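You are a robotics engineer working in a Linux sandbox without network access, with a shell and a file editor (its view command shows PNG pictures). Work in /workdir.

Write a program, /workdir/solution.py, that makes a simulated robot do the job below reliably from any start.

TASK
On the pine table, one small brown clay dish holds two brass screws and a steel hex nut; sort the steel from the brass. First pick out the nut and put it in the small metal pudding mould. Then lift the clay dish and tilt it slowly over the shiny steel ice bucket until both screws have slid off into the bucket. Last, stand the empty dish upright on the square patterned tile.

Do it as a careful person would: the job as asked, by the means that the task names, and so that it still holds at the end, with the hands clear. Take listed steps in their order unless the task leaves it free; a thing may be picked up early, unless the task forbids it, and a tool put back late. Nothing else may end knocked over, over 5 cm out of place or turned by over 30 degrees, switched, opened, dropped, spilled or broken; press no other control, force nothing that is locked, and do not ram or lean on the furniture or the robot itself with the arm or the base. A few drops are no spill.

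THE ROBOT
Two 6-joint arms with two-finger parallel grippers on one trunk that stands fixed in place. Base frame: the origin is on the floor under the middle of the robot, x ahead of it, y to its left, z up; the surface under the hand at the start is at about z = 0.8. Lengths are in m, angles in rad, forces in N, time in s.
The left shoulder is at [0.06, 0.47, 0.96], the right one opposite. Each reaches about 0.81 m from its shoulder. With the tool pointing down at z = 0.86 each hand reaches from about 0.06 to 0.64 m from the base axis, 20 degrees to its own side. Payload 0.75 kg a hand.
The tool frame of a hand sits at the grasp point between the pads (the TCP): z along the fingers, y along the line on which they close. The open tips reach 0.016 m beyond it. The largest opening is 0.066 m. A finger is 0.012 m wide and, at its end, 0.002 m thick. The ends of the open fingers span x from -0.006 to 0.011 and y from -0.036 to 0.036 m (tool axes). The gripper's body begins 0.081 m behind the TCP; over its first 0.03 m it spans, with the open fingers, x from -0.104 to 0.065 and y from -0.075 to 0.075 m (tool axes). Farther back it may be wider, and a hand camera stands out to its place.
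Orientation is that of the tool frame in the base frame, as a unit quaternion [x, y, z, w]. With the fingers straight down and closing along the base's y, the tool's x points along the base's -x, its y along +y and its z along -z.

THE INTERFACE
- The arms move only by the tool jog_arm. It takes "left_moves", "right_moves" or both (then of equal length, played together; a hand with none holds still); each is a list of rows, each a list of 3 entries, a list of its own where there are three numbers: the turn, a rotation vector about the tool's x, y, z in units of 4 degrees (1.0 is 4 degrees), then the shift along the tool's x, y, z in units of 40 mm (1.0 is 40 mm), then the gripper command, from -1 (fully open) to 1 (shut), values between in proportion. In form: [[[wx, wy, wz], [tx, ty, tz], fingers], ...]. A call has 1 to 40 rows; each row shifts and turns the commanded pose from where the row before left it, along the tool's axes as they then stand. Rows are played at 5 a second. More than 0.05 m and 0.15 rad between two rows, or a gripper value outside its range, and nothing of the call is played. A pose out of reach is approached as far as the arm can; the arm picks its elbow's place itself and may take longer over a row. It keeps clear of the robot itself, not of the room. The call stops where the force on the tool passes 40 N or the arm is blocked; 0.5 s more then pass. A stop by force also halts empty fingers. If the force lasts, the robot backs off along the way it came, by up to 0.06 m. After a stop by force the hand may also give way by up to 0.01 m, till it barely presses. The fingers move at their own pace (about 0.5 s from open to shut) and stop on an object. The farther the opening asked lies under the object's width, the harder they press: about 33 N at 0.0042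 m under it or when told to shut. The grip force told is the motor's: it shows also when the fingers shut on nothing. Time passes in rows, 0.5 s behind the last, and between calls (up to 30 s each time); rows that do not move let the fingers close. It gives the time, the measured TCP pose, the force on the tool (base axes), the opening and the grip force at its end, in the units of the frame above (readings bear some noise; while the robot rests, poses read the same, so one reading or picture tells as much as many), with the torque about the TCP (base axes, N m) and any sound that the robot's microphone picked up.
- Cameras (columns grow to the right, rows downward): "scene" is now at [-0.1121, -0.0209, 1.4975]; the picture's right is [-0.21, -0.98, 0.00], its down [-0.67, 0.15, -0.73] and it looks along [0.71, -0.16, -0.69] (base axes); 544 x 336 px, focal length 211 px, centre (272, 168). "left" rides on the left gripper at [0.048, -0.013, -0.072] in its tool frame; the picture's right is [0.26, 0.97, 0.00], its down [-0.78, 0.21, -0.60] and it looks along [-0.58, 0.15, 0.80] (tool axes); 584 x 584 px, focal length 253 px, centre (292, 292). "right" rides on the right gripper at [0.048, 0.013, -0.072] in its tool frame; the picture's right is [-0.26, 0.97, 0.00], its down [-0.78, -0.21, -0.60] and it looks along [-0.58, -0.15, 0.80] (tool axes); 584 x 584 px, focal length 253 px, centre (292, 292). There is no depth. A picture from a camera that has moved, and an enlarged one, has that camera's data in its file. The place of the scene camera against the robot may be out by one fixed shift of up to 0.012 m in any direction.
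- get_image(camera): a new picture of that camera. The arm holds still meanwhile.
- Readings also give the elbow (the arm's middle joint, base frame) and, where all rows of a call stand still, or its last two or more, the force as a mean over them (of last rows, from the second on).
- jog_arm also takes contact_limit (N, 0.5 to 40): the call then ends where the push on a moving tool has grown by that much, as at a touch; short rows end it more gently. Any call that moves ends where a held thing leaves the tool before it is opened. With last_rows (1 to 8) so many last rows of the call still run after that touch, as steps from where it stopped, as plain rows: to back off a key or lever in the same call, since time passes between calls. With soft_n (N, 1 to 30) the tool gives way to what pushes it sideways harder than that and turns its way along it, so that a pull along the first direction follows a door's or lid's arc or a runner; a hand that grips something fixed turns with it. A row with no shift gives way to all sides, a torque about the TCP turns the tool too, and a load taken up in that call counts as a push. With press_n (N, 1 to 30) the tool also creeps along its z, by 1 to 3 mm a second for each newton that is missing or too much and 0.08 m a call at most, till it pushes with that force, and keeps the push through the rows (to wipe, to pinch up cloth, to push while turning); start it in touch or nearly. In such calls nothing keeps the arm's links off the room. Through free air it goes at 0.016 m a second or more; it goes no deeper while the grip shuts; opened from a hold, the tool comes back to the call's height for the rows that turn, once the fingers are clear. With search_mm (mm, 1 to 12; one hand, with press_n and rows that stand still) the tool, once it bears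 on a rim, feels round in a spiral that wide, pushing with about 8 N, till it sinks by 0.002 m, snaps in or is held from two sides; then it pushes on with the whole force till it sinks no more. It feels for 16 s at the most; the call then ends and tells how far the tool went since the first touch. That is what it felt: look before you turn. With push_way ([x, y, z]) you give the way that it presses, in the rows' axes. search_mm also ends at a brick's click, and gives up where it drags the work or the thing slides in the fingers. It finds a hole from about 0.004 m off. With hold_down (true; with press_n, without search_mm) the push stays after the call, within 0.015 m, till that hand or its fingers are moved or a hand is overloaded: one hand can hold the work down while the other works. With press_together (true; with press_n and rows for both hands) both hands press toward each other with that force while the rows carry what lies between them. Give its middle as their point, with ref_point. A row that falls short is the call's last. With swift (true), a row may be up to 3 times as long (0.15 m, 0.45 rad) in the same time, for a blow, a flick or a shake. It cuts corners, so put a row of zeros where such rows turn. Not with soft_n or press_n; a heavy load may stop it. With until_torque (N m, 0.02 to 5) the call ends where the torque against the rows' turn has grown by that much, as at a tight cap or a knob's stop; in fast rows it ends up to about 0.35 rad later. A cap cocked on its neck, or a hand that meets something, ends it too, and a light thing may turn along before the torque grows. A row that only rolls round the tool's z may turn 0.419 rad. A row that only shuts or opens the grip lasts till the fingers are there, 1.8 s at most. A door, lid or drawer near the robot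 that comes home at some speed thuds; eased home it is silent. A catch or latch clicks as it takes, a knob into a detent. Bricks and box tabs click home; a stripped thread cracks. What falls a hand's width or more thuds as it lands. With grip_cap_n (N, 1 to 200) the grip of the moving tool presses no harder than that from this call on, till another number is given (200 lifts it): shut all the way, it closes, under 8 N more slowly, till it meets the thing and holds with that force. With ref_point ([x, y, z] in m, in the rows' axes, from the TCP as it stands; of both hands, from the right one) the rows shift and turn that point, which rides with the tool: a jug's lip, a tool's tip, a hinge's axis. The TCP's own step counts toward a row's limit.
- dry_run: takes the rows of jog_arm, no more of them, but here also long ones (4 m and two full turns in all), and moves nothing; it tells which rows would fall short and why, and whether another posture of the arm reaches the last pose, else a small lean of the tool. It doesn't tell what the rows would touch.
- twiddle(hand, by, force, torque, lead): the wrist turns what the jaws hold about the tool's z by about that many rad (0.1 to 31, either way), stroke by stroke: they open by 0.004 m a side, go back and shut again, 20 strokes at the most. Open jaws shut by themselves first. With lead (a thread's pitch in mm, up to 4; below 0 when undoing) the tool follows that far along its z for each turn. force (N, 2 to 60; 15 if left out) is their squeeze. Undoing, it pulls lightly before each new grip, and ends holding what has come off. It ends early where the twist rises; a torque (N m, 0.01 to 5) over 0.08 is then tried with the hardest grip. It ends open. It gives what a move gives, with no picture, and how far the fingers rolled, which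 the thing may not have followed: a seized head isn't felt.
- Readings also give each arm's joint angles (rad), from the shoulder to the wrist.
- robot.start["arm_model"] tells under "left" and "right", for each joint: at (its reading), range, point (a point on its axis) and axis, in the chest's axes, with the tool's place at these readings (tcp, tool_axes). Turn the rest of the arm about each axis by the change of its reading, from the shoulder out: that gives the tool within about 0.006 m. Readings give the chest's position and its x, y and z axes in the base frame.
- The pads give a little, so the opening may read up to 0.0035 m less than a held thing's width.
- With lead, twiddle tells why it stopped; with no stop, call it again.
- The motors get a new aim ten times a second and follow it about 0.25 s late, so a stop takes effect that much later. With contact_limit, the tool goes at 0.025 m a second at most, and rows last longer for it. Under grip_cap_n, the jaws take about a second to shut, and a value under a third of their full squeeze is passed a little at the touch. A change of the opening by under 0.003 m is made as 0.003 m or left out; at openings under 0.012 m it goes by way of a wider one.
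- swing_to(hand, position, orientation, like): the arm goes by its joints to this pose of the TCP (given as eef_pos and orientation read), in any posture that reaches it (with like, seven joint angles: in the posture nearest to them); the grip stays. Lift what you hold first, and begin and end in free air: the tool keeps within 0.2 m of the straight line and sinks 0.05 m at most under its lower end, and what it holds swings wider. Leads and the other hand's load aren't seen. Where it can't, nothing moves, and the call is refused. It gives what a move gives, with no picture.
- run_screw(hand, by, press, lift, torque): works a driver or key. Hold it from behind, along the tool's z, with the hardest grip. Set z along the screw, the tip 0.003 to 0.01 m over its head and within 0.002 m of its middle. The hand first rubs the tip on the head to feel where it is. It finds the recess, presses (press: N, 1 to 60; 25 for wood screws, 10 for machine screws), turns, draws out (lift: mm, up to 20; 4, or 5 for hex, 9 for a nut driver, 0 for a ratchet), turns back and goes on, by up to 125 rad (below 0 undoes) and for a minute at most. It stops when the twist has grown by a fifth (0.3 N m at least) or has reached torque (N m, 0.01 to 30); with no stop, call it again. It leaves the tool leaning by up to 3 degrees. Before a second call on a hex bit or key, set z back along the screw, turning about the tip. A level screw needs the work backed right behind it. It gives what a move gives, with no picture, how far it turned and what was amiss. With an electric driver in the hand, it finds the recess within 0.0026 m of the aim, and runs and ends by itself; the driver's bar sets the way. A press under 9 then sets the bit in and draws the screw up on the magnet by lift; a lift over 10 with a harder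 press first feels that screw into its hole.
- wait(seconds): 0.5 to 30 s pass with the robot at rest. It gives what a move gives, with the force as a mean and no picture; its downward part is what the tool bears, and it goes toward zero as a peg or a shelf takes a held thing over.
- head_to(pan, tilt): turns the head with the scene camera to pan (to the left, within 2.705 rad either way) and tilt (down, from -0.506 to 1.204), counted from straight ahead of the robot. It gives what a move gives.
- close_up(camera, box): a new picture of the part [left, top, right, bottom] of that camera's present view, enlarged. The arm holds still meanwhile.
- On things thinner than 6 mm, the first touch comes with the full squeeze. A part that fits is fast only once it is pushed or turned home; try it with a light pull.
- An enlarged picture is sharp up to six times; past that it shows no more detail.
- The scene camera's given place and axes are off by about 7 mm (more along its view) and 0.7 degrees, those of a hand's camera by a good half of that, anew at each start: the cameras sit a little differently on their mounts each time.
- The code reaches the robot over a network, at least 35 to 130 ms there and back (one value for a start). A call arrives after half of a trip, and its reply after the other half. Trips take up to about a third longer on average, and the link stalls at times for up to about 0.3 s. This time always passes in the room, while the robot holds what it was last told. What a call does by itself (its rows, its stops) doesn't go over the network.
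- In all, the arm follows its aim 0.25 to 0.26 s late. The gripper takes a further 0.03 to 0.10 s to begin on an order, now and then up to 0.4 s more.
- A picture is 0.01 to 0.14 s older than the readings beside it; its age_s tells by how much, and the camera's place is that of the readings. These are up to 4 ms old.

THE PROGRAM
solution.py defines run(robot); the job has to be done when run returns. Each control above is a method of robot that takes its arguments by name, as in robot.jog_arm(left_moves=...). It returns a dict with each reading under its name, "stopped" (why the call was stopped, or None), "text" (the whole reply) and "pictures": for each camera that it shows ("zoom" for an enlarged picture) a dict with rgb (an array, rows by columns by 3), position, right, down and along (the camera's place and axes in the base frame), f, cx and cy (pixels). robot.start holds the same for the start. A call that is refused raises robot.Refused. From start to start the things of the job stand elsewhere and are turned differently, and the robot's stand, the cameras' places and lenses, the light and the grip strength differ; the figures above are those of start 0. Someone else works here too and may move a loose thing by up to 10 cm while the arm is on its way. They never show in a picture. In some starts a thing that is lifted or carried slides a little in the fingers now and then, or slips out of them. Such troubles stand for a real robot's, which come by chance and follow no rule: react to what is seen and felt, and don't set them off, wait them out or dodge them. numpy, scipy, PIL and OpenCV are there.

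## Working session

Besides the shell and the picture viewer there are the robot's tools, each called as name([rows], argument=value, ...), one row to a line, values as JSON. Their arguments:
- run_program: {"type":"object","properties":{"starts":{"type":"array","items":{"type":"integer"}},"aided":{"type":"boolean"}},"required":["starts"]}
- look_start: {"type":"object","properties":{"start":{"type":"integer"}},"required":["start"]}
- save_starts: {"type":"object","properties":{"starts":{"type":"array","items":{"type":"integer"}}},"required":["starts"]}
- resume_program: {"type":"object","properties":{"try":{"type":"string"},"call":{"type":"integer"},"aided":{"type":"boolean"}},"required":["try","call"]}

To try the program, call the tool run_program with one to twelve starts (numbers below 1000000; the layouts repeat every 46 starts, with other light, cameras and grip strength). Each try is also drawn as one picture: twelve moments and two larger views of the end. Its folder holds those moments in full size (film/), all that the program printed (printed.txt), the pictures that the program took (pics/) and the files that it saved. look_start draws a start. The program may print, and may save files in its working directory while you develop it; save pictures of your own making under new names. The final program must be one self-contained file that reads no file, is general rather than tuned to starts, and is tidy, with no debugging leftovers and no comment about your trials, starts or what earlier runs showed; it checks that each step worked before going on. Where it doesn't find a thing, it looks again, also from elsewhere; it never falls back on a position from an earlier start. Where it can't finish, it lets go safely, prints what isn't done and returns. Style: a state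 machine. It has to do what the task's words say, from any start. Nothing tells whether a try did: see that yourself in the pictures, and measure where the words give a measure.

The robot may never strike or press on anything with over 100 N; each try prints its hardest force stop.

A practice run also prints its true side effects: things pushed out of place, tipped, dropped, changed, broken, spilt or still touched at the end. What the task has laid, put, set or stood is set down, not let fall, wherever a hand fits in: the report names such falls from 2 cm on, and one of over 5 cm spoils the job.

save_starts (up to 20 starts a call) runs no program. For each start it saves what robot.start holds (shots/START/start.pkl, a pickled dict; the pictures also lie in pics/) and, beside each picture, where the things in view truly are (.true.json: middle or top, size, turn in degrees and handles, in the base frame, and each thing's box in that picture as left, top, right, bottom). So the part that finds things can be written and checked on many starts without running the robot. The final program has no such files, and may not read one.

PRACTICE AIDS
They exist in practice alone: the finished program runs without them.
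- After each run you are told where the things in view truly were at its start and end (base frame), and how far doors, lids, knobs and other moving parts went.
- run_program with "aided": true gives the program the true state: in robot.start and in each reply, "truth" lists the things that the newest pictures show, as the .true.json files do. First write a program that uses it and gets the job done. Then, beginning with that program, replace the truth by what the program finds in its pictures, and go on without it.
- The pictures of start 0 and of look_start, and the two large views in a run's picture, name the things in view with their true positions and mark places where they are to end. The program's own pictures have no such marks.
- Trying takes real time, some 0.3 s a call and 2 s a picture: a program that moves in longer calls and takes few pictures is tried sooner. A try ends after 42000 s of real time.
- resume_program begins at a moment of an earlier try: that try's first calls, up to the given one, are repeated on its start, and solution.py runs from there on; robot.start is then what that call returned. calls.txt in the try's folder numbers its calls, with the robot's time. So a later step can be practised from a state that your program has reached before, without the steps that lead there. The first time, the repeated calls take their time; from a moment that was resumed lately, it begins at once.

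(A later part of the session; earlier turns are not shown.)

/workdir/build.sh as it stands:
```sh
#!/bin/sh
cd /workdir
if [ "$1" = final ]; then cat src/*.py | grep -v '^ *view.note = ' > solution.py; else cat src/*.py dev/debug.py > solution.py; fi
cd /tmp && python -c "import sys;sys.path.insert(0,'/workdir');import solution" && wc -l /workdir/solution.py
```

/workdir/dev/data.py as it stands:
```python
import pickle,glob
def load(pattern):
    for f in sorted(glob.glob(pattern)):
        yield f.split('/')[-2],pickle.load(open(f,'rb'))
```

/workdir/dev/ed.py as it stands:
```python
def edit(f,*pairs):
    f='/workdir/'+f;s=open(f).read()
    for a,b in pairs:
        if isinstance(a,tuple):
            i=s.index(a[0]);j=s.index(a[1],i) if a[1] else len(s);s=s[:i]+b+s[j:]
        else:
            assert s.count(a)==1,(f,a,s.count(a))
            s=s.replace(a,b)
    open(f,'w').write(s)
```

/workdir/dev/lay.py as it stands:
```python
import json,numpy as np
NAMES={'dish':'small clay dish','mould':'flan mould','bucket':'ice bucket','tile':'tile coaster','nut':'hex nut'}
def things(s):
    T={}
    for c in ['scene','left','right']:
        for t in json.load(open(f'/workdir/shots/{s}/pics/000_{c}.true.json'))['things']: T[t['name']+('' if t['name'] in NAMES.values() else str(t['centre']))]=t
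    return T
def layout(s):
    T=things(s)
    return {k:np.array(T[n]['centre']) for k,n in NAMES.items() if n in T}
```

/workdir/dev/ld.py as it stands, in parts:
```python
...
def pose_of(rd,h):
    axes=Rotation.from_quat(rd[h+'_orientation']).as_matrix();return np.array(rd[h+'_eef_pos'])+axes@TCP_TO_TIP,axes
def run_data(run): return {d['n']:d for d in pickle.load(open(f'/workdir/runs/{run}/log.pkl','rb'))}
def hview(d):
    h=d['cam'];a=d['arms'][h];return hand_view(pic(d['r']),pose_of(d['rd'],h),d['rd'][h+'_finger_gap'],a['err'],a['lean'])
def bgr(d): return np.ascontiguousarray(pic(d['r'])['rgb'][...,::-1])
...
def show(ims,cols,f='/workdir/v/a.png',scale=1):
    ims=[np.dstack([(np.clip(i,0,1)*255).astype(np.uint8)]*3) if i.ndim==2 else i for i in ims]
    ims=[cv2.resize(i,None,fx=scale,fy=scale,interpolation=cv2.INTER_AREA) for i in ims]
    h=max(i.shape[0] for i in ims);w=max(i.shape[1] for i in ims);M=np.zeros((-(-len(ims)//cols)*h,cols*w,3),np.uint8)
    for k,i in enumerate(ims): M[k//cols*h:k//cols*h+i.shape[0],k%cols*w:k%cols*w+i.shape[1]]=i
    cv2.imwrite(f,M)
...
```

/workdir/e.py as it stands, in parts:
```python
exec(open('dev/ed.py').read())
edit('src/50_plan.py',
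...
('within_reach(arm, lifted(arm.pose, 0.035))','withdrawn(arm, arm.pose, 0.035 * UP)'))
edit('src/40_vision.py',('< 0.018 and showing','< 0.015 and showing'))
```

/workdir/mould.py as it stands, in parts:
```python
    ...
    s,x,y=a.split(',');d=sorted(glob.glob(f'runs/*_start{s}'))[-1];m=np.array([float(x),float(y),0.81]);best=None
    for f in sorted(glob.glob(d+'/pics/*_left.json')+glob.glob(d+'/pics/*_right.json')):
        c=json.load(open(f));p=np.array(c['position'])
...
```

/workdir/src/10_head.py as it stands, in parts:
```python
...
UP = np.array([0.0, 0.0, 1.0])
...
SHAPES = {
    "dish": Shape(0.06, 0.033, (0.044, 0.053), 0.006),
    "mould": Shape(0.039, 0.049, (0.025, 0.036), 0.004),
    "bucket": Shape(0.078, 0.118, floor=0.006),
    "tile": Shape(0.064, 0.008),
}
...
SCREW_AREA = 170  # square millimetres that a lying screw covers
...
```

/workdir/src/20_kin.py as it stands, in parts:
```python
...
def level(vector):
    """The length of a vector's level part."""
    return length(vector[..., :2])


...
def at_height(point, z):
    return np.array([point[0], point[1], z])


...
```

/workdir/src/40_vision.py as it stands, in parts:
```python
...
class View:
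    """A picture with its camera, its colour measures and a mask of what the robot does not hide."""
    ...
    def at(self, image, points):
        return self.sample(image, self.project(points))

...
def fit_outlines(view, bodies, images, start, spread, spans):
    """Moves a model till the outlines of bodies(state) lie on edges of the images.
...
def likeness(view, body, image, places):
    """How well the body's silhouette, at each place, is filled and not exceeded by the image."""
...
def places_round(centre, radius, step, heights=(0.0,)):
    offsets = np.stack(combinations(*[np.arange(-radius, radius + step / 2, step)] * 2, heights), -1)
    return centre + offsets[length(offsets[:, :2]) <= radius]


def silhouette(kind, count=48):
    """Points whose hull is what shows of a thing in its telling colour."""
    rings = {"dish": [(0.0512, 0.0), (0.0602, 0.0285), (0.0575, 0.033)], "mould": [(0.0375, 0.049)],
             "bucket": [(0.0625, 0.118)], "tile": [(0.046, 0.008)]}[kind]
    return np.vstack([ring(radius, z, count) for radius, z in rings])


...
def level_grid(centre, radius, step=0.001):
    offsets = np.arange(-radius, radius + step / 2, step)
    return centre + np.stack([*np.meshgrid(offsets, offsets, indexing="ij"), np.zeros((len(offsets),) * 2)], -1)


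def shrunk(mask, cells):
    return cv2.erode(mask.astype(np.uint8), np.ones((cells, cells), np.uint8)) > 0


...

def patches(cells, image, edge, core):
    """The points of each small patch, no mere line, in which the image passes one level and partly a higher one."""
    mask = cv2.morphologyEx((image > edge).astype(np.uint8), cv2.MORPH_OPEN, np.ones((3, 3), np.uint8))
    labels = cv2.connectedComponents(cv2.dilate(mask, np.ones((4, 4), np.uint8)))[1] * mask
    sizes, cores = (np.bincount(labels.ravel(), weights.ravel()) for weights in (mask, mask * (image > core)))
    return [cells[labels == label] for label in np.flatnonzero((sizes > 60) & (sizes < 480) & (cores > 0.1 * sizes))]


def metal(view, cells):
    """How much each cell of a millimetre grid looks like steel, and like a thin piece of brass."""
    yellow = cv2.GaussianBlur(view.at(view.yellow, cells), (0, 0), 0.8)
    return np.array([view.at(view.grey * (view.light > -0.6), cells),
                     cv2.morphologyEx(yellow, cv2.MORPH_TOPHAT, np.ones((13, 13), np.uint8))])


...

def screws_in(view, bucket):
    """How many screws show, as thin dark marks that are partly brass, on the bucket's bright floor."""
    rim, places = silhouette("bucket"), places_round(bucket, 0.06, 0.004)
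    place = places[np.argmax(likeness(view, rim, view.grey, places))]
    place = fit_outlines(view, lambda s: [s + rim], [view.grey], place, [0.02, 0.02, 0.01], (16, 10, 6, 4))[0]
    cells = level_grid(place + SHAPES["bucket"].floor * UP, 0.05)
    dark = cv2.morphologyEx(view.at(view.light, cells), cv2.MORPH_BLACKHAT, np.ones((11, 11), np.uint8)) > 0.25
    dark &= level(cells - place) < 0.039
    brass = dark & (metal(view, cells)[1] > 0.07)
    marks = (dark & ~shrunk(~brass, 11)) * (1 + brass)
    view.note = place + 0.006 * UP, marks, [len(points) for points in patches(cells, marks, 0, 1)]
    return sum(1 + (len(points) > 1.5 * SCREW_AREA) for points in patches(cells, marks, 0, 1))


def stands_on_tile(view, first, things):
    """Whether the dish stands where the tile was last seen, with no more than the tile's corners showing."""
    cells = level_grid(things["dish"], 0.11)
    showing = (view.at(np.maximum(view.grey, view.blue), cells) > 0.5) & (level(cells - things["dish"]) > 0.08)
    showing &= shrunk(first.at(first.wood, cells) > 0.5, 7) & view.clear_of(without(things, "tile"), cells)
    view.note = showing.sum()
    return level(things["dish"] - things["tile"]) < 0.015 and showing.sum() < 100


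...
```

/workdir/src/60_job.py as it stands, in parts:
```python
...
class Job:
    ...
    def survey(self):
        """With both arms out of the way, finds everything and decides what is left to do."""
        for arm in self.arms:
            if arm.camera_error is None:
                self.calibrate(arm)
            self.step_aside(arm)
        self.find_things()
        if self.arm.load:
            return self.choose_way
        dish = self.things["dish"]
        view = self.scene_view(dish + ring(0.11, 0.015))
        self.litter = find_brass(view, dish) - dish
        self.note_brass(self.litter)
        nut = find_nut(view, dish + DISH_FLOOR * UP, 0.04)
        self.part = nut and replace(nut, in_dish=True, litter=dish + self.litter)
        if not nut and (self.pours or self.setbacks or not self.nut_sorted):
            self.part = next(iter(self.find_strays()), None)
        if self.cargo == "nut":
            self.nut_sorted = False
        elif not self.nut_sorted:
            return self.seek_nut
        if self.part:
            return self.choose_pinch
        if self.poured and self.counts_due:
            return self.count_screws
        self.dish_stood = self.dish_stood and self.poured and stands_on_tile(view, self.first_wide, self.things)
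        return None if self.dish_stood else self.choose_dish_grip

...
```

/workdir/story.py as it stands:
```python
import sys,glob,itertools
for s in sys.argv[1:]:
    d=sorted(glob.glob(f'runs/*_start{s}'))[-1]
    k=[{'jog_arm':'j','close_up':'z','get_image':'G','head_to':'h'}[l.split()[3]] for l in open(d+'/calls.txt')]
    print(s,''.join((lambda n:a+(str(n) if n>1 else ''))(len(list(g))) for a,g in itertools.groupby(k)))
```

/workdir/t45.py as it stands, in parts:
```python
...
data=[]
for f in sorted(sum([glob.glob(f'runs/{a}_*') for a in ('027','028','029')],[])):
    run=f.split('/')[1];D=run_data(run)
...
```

View /workdir/runs/034_start400/film.png

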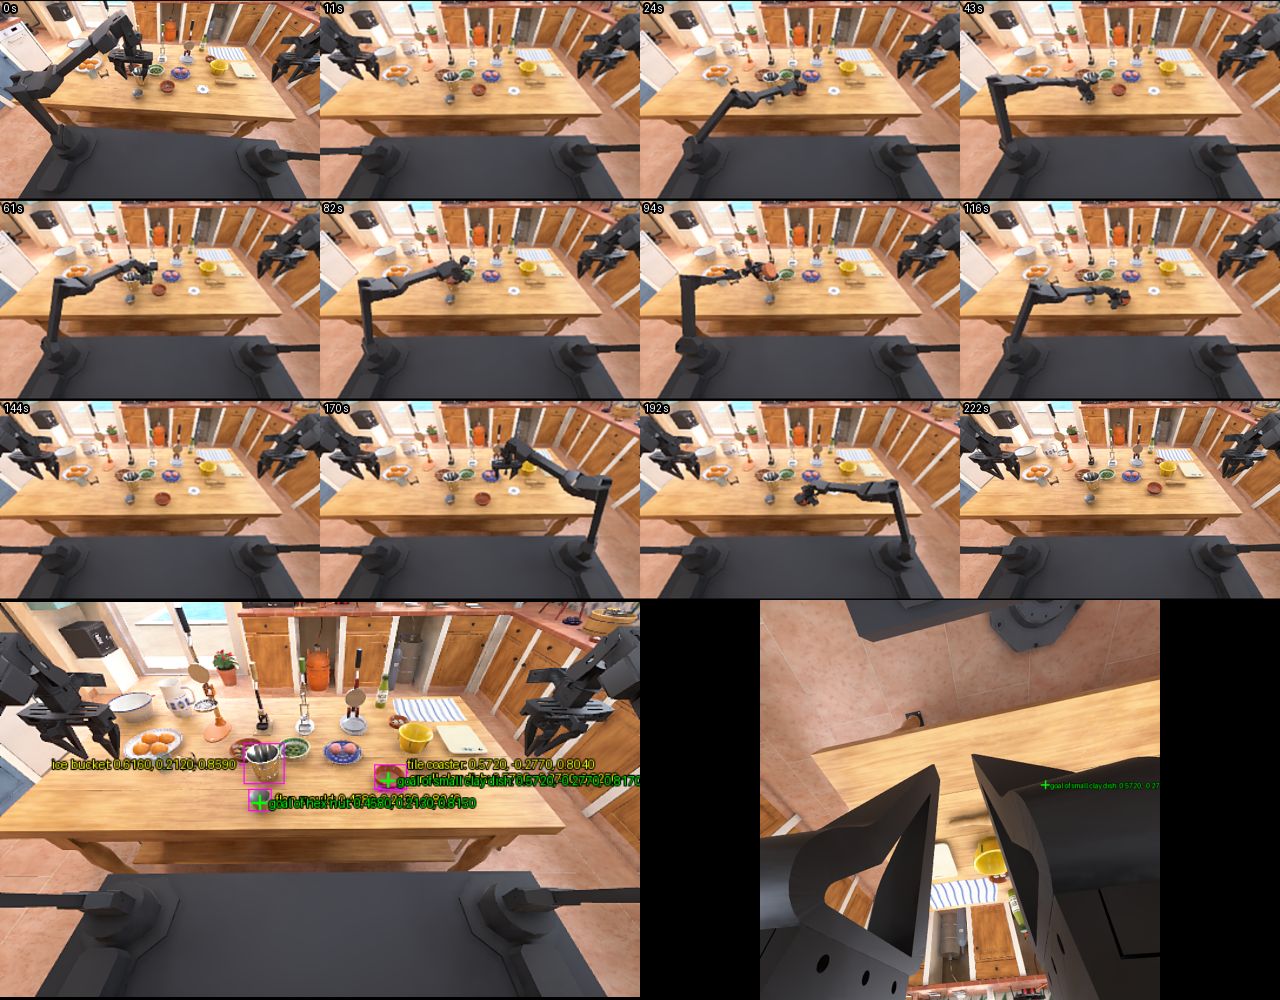

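```bash
cd /workdir && python - <<'E'
import cv2,numpy as np
a=[cv2.imread(f'runs/034_start{s}/pics/{n}_left.png') for s,n in (('400','133'),('400','150'))]
cv2.imwrite('v/a.png',np.hstack(a))
E
ls runs/034_start397/pics | grep 'left.png' | tr '\n' ' '; cat dev/ld.py
```

```text
000_left.png 002_left.png 074_left.png 076_left.png 080_left.png 085_left.png 089_left.png 099_left.png 100_left.png 131_left.png 148_left.png import sys,time,pickle;sys.path.insert(0,'/workdir/dev')
from lay import *
from data import *
for f in ['10_head','20_kin','30_arm','40_vision','50_plan']: exec(open(f'/workdir/src/{f}.py').read())
np.set_printoptions(precision=3,suppress=True,linewidth=200)
def true(r,k):
    t=[t for t in r['truth'] if t['name']==NAMES[k]]
    return at_height(t[0]['centre'],0.8) if t else None
def pic(r): return list(r['pictures'].values())[0]
def pose_of(rd,h):
    axes=Rotation.from_quat(rd[h+'_orientation']).as_matrix();return np.array(rd[h+'_eef_pos'])+axes@TCP_TO_TIP,axes
def run_data(run): return {d['n']:d for d in pickle.load(open(f'/workdir/runs/{run}/log.pkl','rb'))}
def hview(d):
    h=d['cam'];a=d['arms'][h];return hand_view(pic(d['r']),pose_of(d['rd'],h),d['rd'][h+'_finger_gap'],a['err'],a['lean'])
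def bgr(d): return np.ascontiguousarray(pic(d['r'])['rgb'][...,::-1])
def dots(im,v,pts,col=(0,255,0),r=1):
    for p in v.project(np.reshape(pts,(-1,3))): cv2.circle(im,tuple(p.round().astype(int).tolist()),r,col,-1)
def show(ims,cols,f='/workdir/v/a.png',scale=1):
    ims=[np.dstack([(np.clip(i,0,1)*255).astype(np.uint8)]*3) if i.ndim==2 else i for i in ims]
    ims=[cv2.resize(i,None,fx=scale,fy=scale,interpolation=cv2.INTER_AREA) for i in ims]
    h=max(i.shape[0] for i in ims);w=max(i.shape[1] for i in ims);M=np.zeros((-(-len(ims)//cols)*h,cols*w,3),np.uint8)
    for k,i in enumerate(ims): M[k//cols*h:k//cols*h+i.shape[0],k%cols*w:k%cols*w+i.shape[1]]=i
    cv2.imwrite(f,M)
def moves(run):
    last={}
    for n,d in run_data(run).items():
        for t in d['r'].get('truth',[]):
            if t['name'] in list(NAMES.values())[:4]:
                c=np.array(t['centre']);k=t['name']
                if k in last and level(c-last[k][1])>0.012 and not(k==NAMES['dish'] and (c[2]>0.83 or last[k][1][2]>0.83)):
                    print(run,k,'moved',((c-last[k][1])*1e3).round(),'between',last[k][0],n,d['state'],'t',d['rd']['clock'],'tips',[pose_of(x,h)[0].round(2) for x in (last[k][2],d['rd']) for h in SIDES if pose_of(x,h)[0][2]<1.1])
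                last[k]=n,c,d['rd']
def held_view(d):
    v=hview(d);h=d['cam'];a=d['arms'][h];hold=a['hold'];rp=pose_of(d['rd'],h)
    v.straighten(swing(UP,a['lean'].T@rp[1]@hold[1][2]));axes=v.lean.T@rp[1]
    return v,v.tip-axes@hold[1].T@hold[0]
class _L: pass
def arms_of(d):
    l=_L();l.reading=dict(d['rd'],pictures={h:dict(position=np.zeros(3),along=np.zeros(3)) for h in SIDES});o=[]
    for h in SIDES:
        a=Arm(l,h);x=d['arms'][h];a.lean,a.offset,a.load,a.hold,a.camera_error=x['lean'],x['offset'],x['load'],x['hold'],x['err'];o.append(a)
    return o
def sview(d,show_load=False,pad=0.015):
    v=View(pic(d['r']));A=arms_of(d);off=[a.offset for a in A if a.offset is not None]
    for a in A:
        c,r=body_balls(a,a.q,a.gap,None if show_load else a.dish_hold);v.hide_balls(c-(a.offset if a.offset is not None else off[0] if off else 0),r+(0.03 if a.offset is None else pad))
    return v
```

View /workdir/v/a.png

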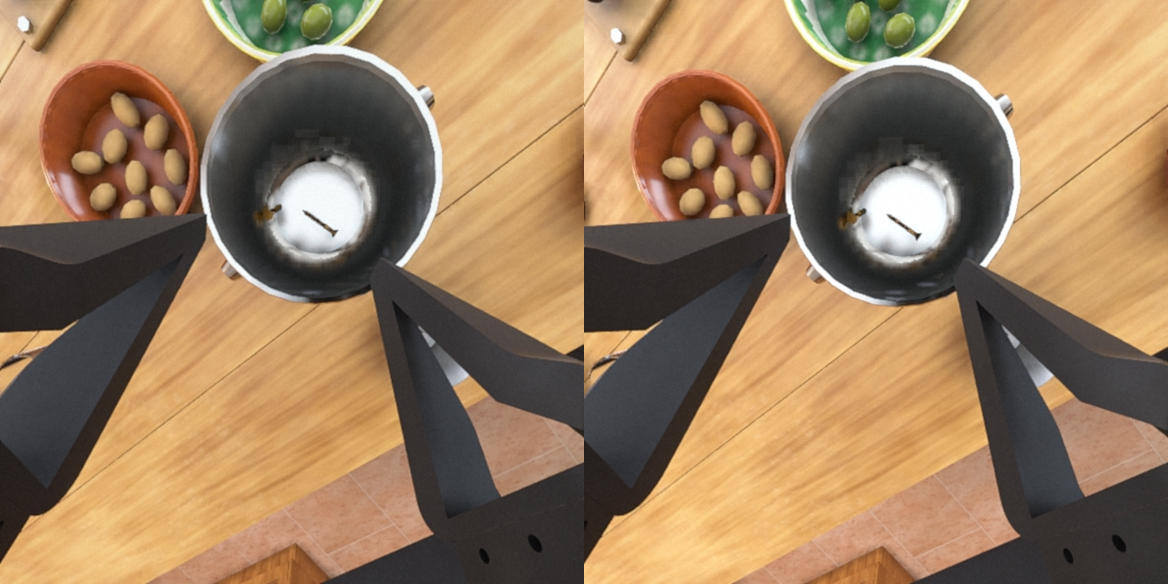

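```bash
cd /workdir && cp solution.py final_v2.py && grep -n get_image runs/034_start400/calls.txt | sed -n 15,20p; cat > solution.py <<'E'
def run(robot):
    r = robot.get_image(camera="left")
    for t in r["truth"]:
        if t["name"] in ("brass screw", "ice bucket"):
            print(t["name"], t["centre"], t["tilt"])
E
cat > t46.py <<'E'
exec(open('dev/ld.py').read())
import glob,json
data=[]
for f in sorted(sum([glob.glob(f'runs/{a}_*') for a in ('027','028','029')],[])):
    run=f.split('/')[1];D=run_data(run)
    for n,d in D.items():
        if d['state']=='count_screws' and d['cam']=='left' and abs(pose_of(d['rd'],'left')[0][2]-0.965)<0.03:
            off=[o for o in [d['arms'][d['cam']]['offset']]+[a['offset'] for a in d['arms'].values()] if o is not None][0]
            data.append((run[-3:],hview(d),d['things']['bucket']+off,bgr(d)))
for d in sorted(sum([glob.glob(f'runs/{a}_*') for a in sys.argv[1:]],[])):
    for f in sorted(glob.glob(d+'/pics/*_left.json')+glob.glob(d+'/pics/*_right.json')):
        c=json.load(open(f));p=np.array(c['position'])
        if 1.0<p[2]<1.075 and c['along'][2]<-0.85:
            im=cv2.imread(f[:-4]+'png');v=View(dict(c,rgb=im[...,::-1]))
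            pl=places_round(at_height(p,0.8),0.1,0.005);s=likeness(v,silhouette('bucket'),v.grey,pl)
            if s.max()>0.5: data.append((d[-3:],v,pl[np.argmax(s)],im))
out=[]
for name,v,b,im in data:
    c=screws_in(v,b);fl=v.note[0];cells=level_grid(fl,0.07)
    out.append(dict(name=name,cells=cells-fl,rgb=np.dstack([v.at(im[...,k].astype(np.float32),cells) for k in range(3)]).astype(np.uint8),light=v.at(v.light,cells),yellow=v.at(v.yellow,cells),hue=v.at(v.hue,cells),brass=metal(v,cells)[1],count=c))
pickle.dump(out,open('bucket.pkl','wb'));print([(o['name'],o['count']) for o in out])
ims=[]
for o in out:
    im=o['rgb'].copy();cv2.putText(im,'%s:%d'%(o['name'],o['count']),(2,12),0,0.4,(0,255,0),1);ims.append(im)
show(ims,10)
E
python t46.py 031 033 034
```

```text
84:84 102.3 s get_image
85:85 102.5 s get_image
113:113 136.6 s get_image
128:128 152.6 s get_image
130:130 158.5 s get_image
132:132 161.3 s get_image
[('186', 0), ('186', 1), ('186', 1), ('186', 2), ('214', 0), ('214', 1), ('214', 2), ('186', 2), ('193', 2), ('197', 2), ('232', 2), ('243', 2), ('255', 3), ('260', 2), ('266', 2), ('277', 2), ('280', 2), ('283', 2), ('287', 2), ('292', 2), ('296', 2), ('298', 2), ('302', 2), ('305', 2), ('305', 2), ('314', 2), ('317', 2), ('318', 2), ('368', 2), ('369', 2), ('370', 2), ('371', 2), ('372', 1), ('372', 2), ('373', 2), ('374', 3), ('375', 2), ('376', 2), ('377', 2), ('378', 2), ('379', 3), ('380', 2), ('381', 2), ('382', 2), ('383', 2), ('384', 2), ('385', 2), ('386', 2), ('387', 2), ('388', 3), ('389', 2), ('390', 2), ('391', 2), ('392', 2), ('393', 2), ('394', 3), ('395', 2), ('396', 2), ('397', 1), ('397', 2), ('398', 2), ('399', 2), ('400', 1), ('400', 1), ('401', 2), ('402', 2)]
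```

View /workdir/v/a.png

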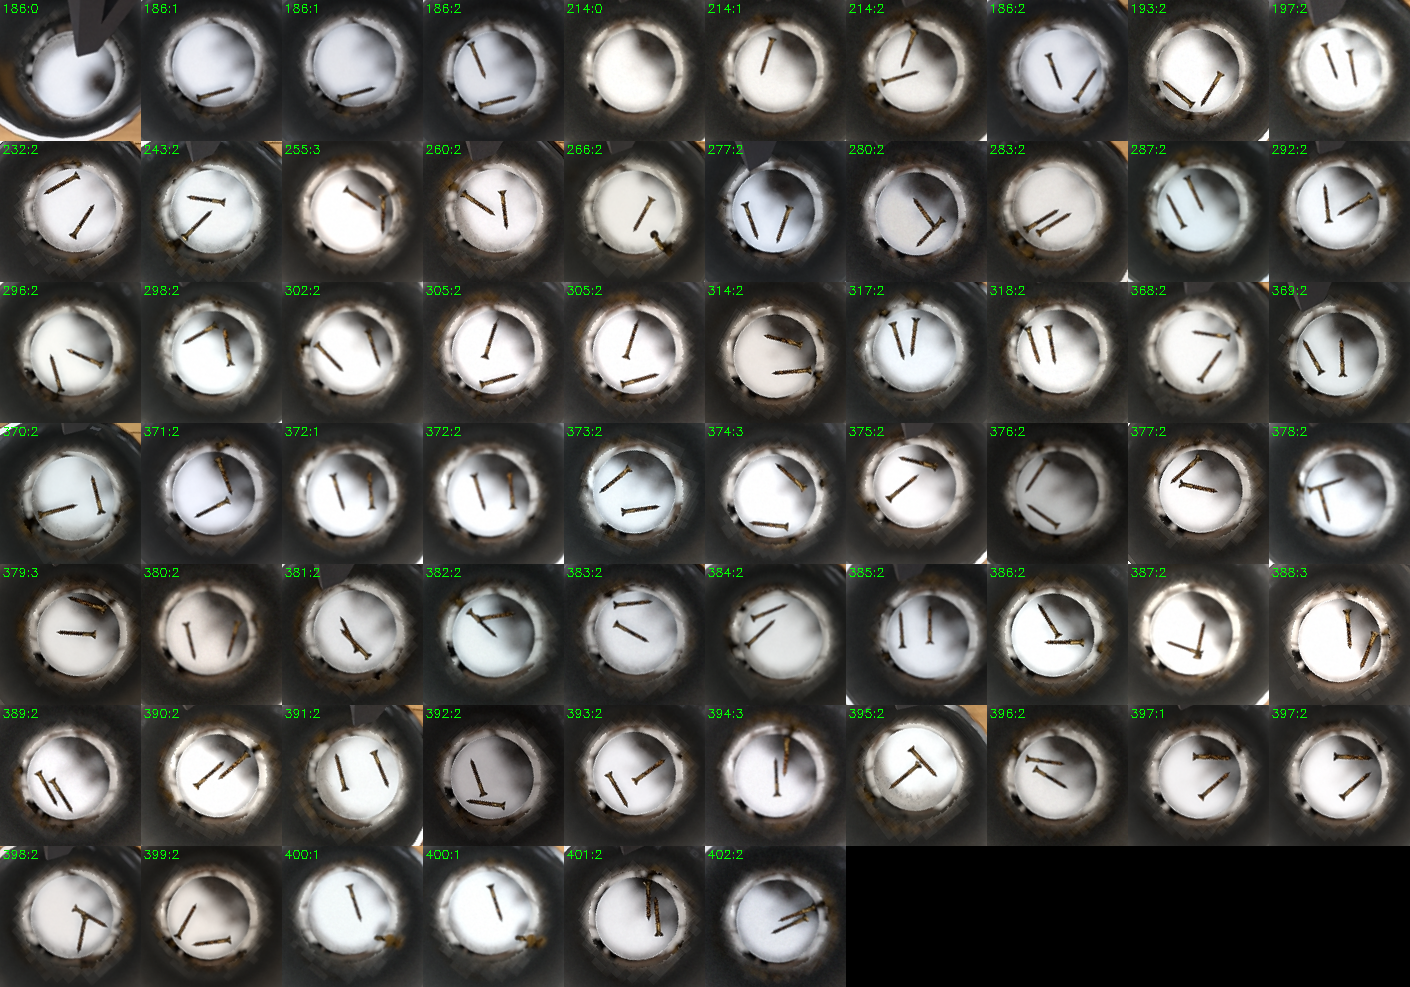

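resume_program(try="034_start400", call=112, aided=true)

```text
start 400: the program ran to its end; ended at 137 s after 1 calls; force stops 0; side effects: none; picture: runs/035_start400/film.png
truly, at the start (base frame, m): hex nut middle [0.581, 0.003, 0.81], turned 93.0 degrees; flan mould middle [0.46, 0.214, 0.824], turned -88.0 degrees; small clay dish middle [0.57, 0.003, 0.817], turned 90.0 degrees; ice bucket middle [0.616, 0.212, 0.859], turned 90.0 degrees; brass screw middle [0.562, 0.026, 0.81], turned 89.0 degrees; tile coaster middle [0.572, -0.277, 0.804], turned -86.0 degrees
truly, at the end (base frame, m): flan mould middle [0.458, 0.213, 0.824], turned -89.0 degrees; small clay dish middle [0.474, -0.024, 0.817], turned 79.0 degrees; ice bucket middle [0.616, 0.212, 0.859], turned 90.0 degrees; brass screw middle [0.606, 0.219, 0.807], turned -168.0 degrees; brass screw middle [0.639, 0.243, 0.825], turned 106.0 degrees; tile coaster middle [0.572, -0.277, 0.804], turned -86.0 degrees; almond in its shell middle [0.733, 0.291, 0.813], turned -33.0 degrees; almond in its shell middle [0.72, 0.322, 0.813], turned -5.0 degrees; green olive middle [0.726, 0.125, 0.816], turned 68.0 degrees; almond in its shell middle [0.766, 0.283, 0.813], turned 108.0 degrees; almond in its shell middle [0.733, 0.356, 0.813], turned -90.0 degrees; almond in its shell middle [0.753, 0.328, 0.813], turned -48.0 degrees; green olive middle [0.754, 0.146, 0.816], turned 108.0 degrees; almond dish middle [0.765, 0.323, 0.817], turned -90.0 degrees; almond in its shell middle [0.786, 0.324, 0.813], turned 107.0 degrees; almond in its shell middle [0.798, 0.292, 0.813], turned 175.0 degrees
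ice bucket [0.616, 0.212, 0.859] 0
brass screw [0.606, 0.219, 0.807] 90
brass screw [0.639, 0.243, 0.825] 99
```

```bash
cd /workdir && cp final_v2.py solution.py && cat > t47.py <<'E'
exec(open('dev/ld.py').read())
O=pickle.load(open('bucket.pkl','rb'));ims=[]
for o in O:
    r=level(o['cells']);y=o['yellow'];
    rgb=o['rgb'].astype(np.float32);sat=(rgb[...,1]-rgb[...,0])/(rgb.max(-1)+25)
    sat=cv2.GaussianBlur(sat,(0,0),0.7)
    top=cv2.morphologyEx(sat,cv2.MORPH_TOPHAT,np.ones((17,17),np.uint8))
    im=np.dstack([np.clip(o['brass']/0.4,0,1)*255]*3).astype(np.uint8);cv2.circle(im,(70,70),39,(255,0,0),1);cv2.circle(im,(70,70),58,(255,0,0),1)
    cv2.putText(im,'%s:%d'%(o['name'],o['count']),(2,12),0,0.4,(0,255,0),1);ims.append(im)
show(ims,10)
E
python t47.py
```

```text
(no output)
```

View /workdir/v/a.png

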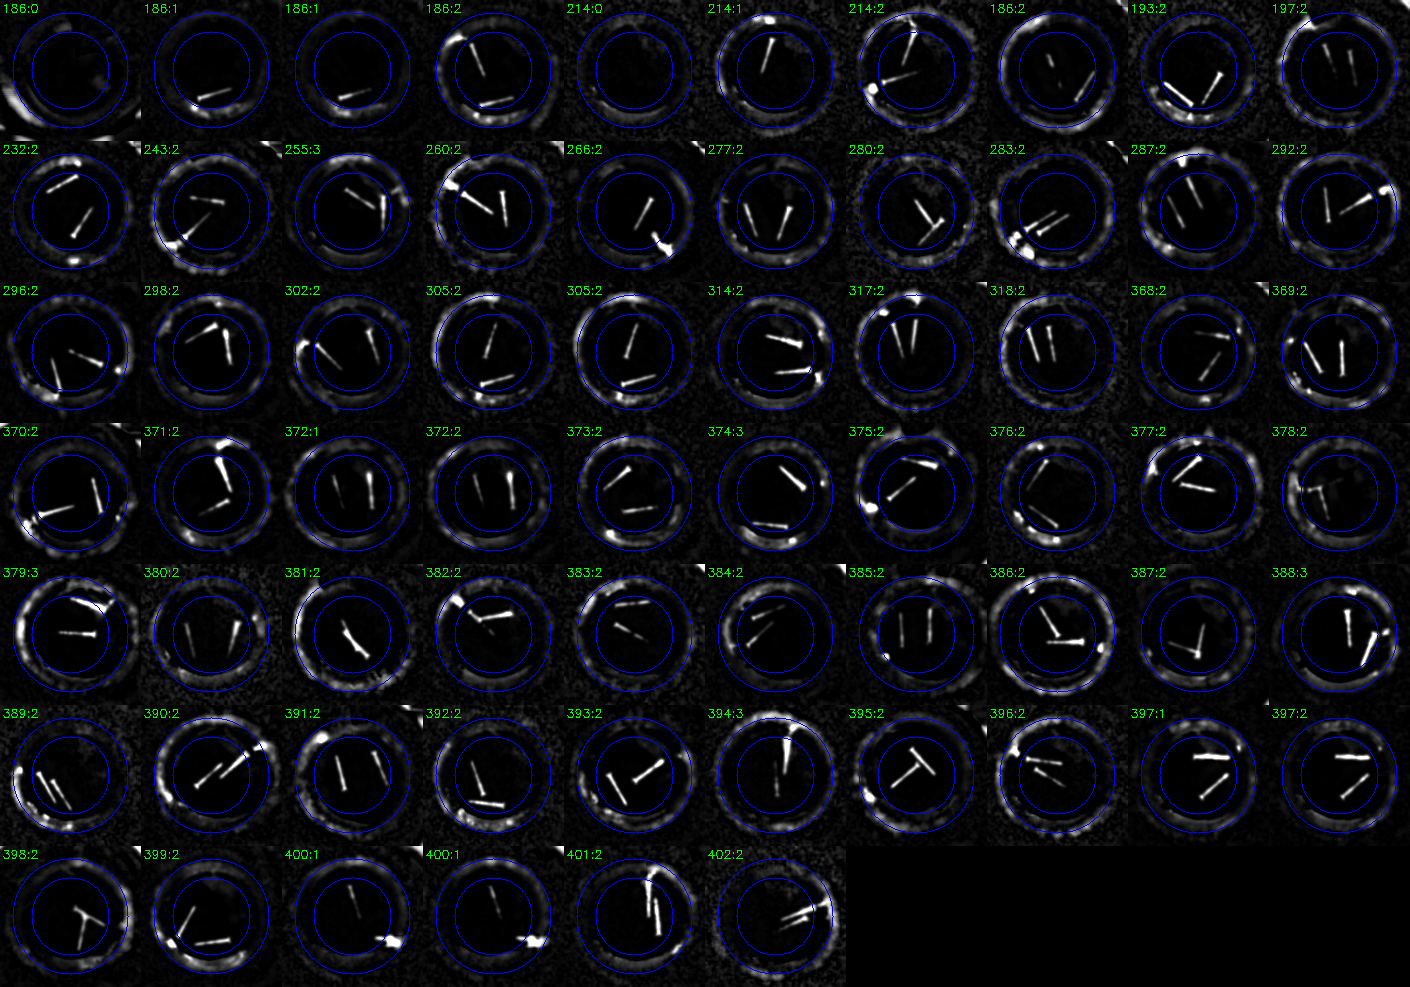

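```bash
cd /workdir && cmp solution.py final_v2.py; python - <<'E'
exec(open('dev/ed.py').read())
edit('src/40_vision.py',
(('def screws_in(view, bucket):','def stands_on_tile'),'''def screws_in(view, bucket):
    """How many screws show in the bucket: as thin marks on its bright floor, or as brass that leans on its wall."""
    rim, places = silhouette("bucket"), places_round(bucket, 0.06, 0.004)
    place = places[np.argmax(likeness(view, rim, view.grey, places))]
    place = fit_outlines(view, lambda s: [s + rim], [view.grey], place, [0.02, 0.02, 0.01], (16, 10, 6, 4))[0]
    cells = level_grid(place + SHAPES["bucket"].floor * UP, 0.07)
    radius, brass = level(cells - place), metal(view, cells)[1]
    dark = cv2.morphologyEx(view.at(view.light, cells), cv2.MORPH_BLACKHAT, np.ones((11, 11), np.uint8)) > 0.25
    marks = (dark | (brass > 0.2)) & (radius < 0.039)
    tinted = marks & (brass > 0.07)
    lying = patches(cells, (marks & ~shrunk(~tinted, 11)) * (1 + tinted), 0, 1)
    on_wall = cells[(brass > 0.3) & (radius < 0.056)]
    for points in lying:  # the wall mirrors what lies near it
        on_wall = on_wall[cKDTree(points).query(on_wall)[0] > 0.025]
    view.note = place + 0.006 * UP, marks, [len(points) for points in lying], len(on_wall)
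    return sum(1 + (len(points) > 1.5 * SCREW_AREA) for points in lying) + (len(on_wall) > 0.3 * SCREW_AREA)


'''))
E
sed -i "s/c=screws_in(v,b);fl=v.note\[0\]/c=screws_in(v,b);print(name,c,v.note[2],v.note[3],end=' | ');fl=v.note[0]/; s/;print(\[(o\['name'\],o\['count'\]) for o in out\])//" t46.py; python t46.py 031 033 034
```

```text
186 0 [] 0 | 186 1 [185] 0 | 186 1 [172] 0 | 186 2 [173, 174] 0 | 214 0 [] 0 | 214 1 [171] 0 | 214 2 [191, 175] 0 | 186 2 [99, 179] 45 | 193 2 [176, 191] 0 | 197 2 [104, 94] 0 | 232 2 [185, 189] 0 | 243 2 [180, 183] 0 | 255 2 [130, 249] 1 | 260 2 [237, 174] 0 | 266 2 [175, 84] 0 | 277 2 [179, 179] 0 | 280 2 [321] 0 | 283 2 [360] 0 | 287 2 [153, 172] 0 | 292 2 [167, 168] 0 | 296 2 [170, 158] 0 | 298 2 [172, 172] 0 | 302 2 [234, 180] 0 | 305 2 [181, 183] 0 | 305 2 [183, 178] 5 | 314 2 [169, 195] 2 | 317 2 [178, 185] 0 | 318 2 [173, 171] 0 | 368 2 [150, 180] 0 | 369 2 [168, 183] 0 | 370 2 [175, 206] 0 | 371 3 [269, 137] 13 | 372 2 [171, 109] 0 | 372 2 [194, 147] 0 | 373 2 [172, 175] 19 | 374 2 [247, 167] 0 | 375 2 [196, 178] 3 | 376 2 [178, 175] 0 | 377 2 [394] 5 | 378 2 [275] 0 | 379 4 [297, 175] 108 | 380 2 [176, 140] 0 | 381 2 [313] 37 | 382 2 [349] 0 | 383 2 [188, 181] 11 | 384 2 [163, 173] 0 | 385 2 [144, 161] 4 | 386 2 [391] 2 | 387 2 [286] 0 | 388 2 [203, 246] 0 | 389 2 [355] 13 | 390 3 [333] 81 | 391 2 [182, 189] 15 | 392 2 [379] 0 | 393 2 [197, 191] 0 | 394 3 [362, 114] 0 | 395 2 [376] 34 | 396 2 [324] 0 | 397 3 [261, 172] 0 | 397 2 [219, 174] 0 | 398 2 [350] 0 | 399 2 [160, 182] 0 | 400 2 [102] 135 | 400 2 [160] 146 | 401 1 [] 251 | 402 2 [309] 0 | 
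```

```bash
cd /workdir && python - <<'E'
exec(open('dev/ed.py').read())
edit('src/40_vision.py',
('def patches(cells, image, edge, core):','def patches(cells, image, edge, core, most=480):'),
('''    return [cells[labels == label] for label in np.flatnonzero((sizes > 60) & (sizes < 480) & (cores > 0.1 * sizes))]
''','''    return [cells[labels == label] for label in np.flatnonzero((sizes > 60) & (sizes < most) & (cores > 0.1 * sizes))]
'''),
('* (1 + tinted), 0, 1)','* (1 + tinted), 0, 1, 5 * SCREW_AREA)'))
E
python t46.py 031 033 034 | tr '|' '\n' | awk '$2<2 || $1==401'; ./build.sh final; awk 'length>120' solution.py | wc -l
ls runs/034_start396/pics | grep 'right.png' | tr '\n' ' '; python story.py 396 376; ls runs/031_start376/pics | grep 'right.png' | tr '\n' ' '
```

```text
186 0 [] 0 
 186 1 [185] 0 
 186 1 [172] 0 
 214 0 [] 0 
 214 1 [171] 0 
 401 2 [498] 0 
 
1744 /workdir/solution.py
0
000_right.png 005_right.png 152_right.png 156_right.png 178_right.png 180_right.png 185_right.png 190_right.png 396 jGjGhGz11j2z4Gj2Gj9z4GjGj5Gjz6j2z4GjGj3Gj3GjGzjzj3G2jz4j9z11j2Gjz11j2z4Gj3Gj2z11j2z4GjGj4Gj3Gjz4j9z13
376 jGjGhGz11j2z4Gj2Gj5z4Gj2Gj5Gjz6j2z4Gj3Gj3Gj3GjGzjzj3G2jz4j9z11j2Gjz11j2z4GjGj2z11j2z4GjGj2Gj3Gjz4j8z13
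000_right.png 004_right.png 150_right.png 152_right.png 174_right.png 176_right.png 179_right.png 184_right.png 
```

```bash
cd /workdir && python - <<'E'
import cv2,numpy as np
fs=['034_start396/pics/152','034_start396/pics/156','034_start396/pics/180','031_start376/pics/150','031_start376/pics/152','031_start376/pics/176']
ims=[]
for f in fs:
    im=cv2.resize(cv2.imread(f'runs/{f}_right.png'),(400,400));cv2.putText(im,f[9:12]+' '+f[-3:],(5,20),0,0.7,(0,255,0),2);ims.append(im)
cv2.imwrite('v/a.png',np.vstack([np.hstack(ims[:3]),np.hstack(ims[3:])]))
E
```

```text
(no output)
```

View /workdir/v/a.png

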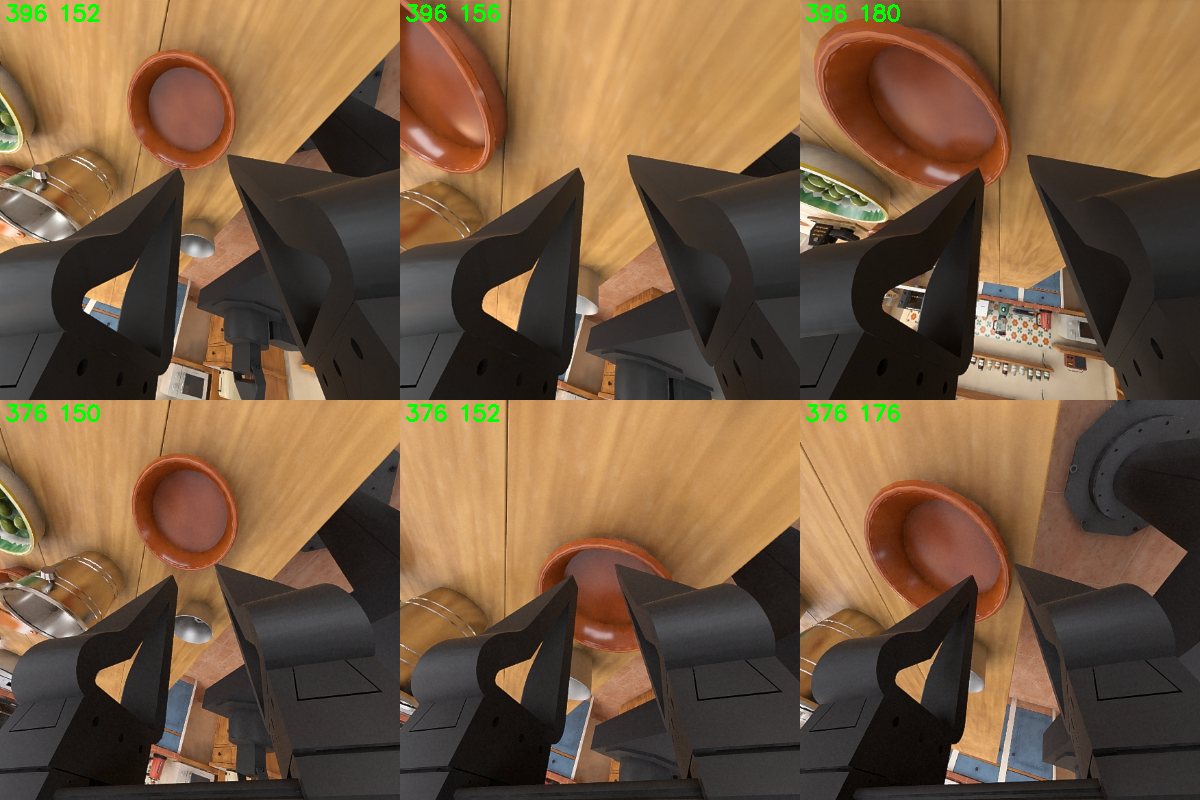

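```bash
cd /workdir && cp solution.py final_v3.py
```

```text
(no output)
```

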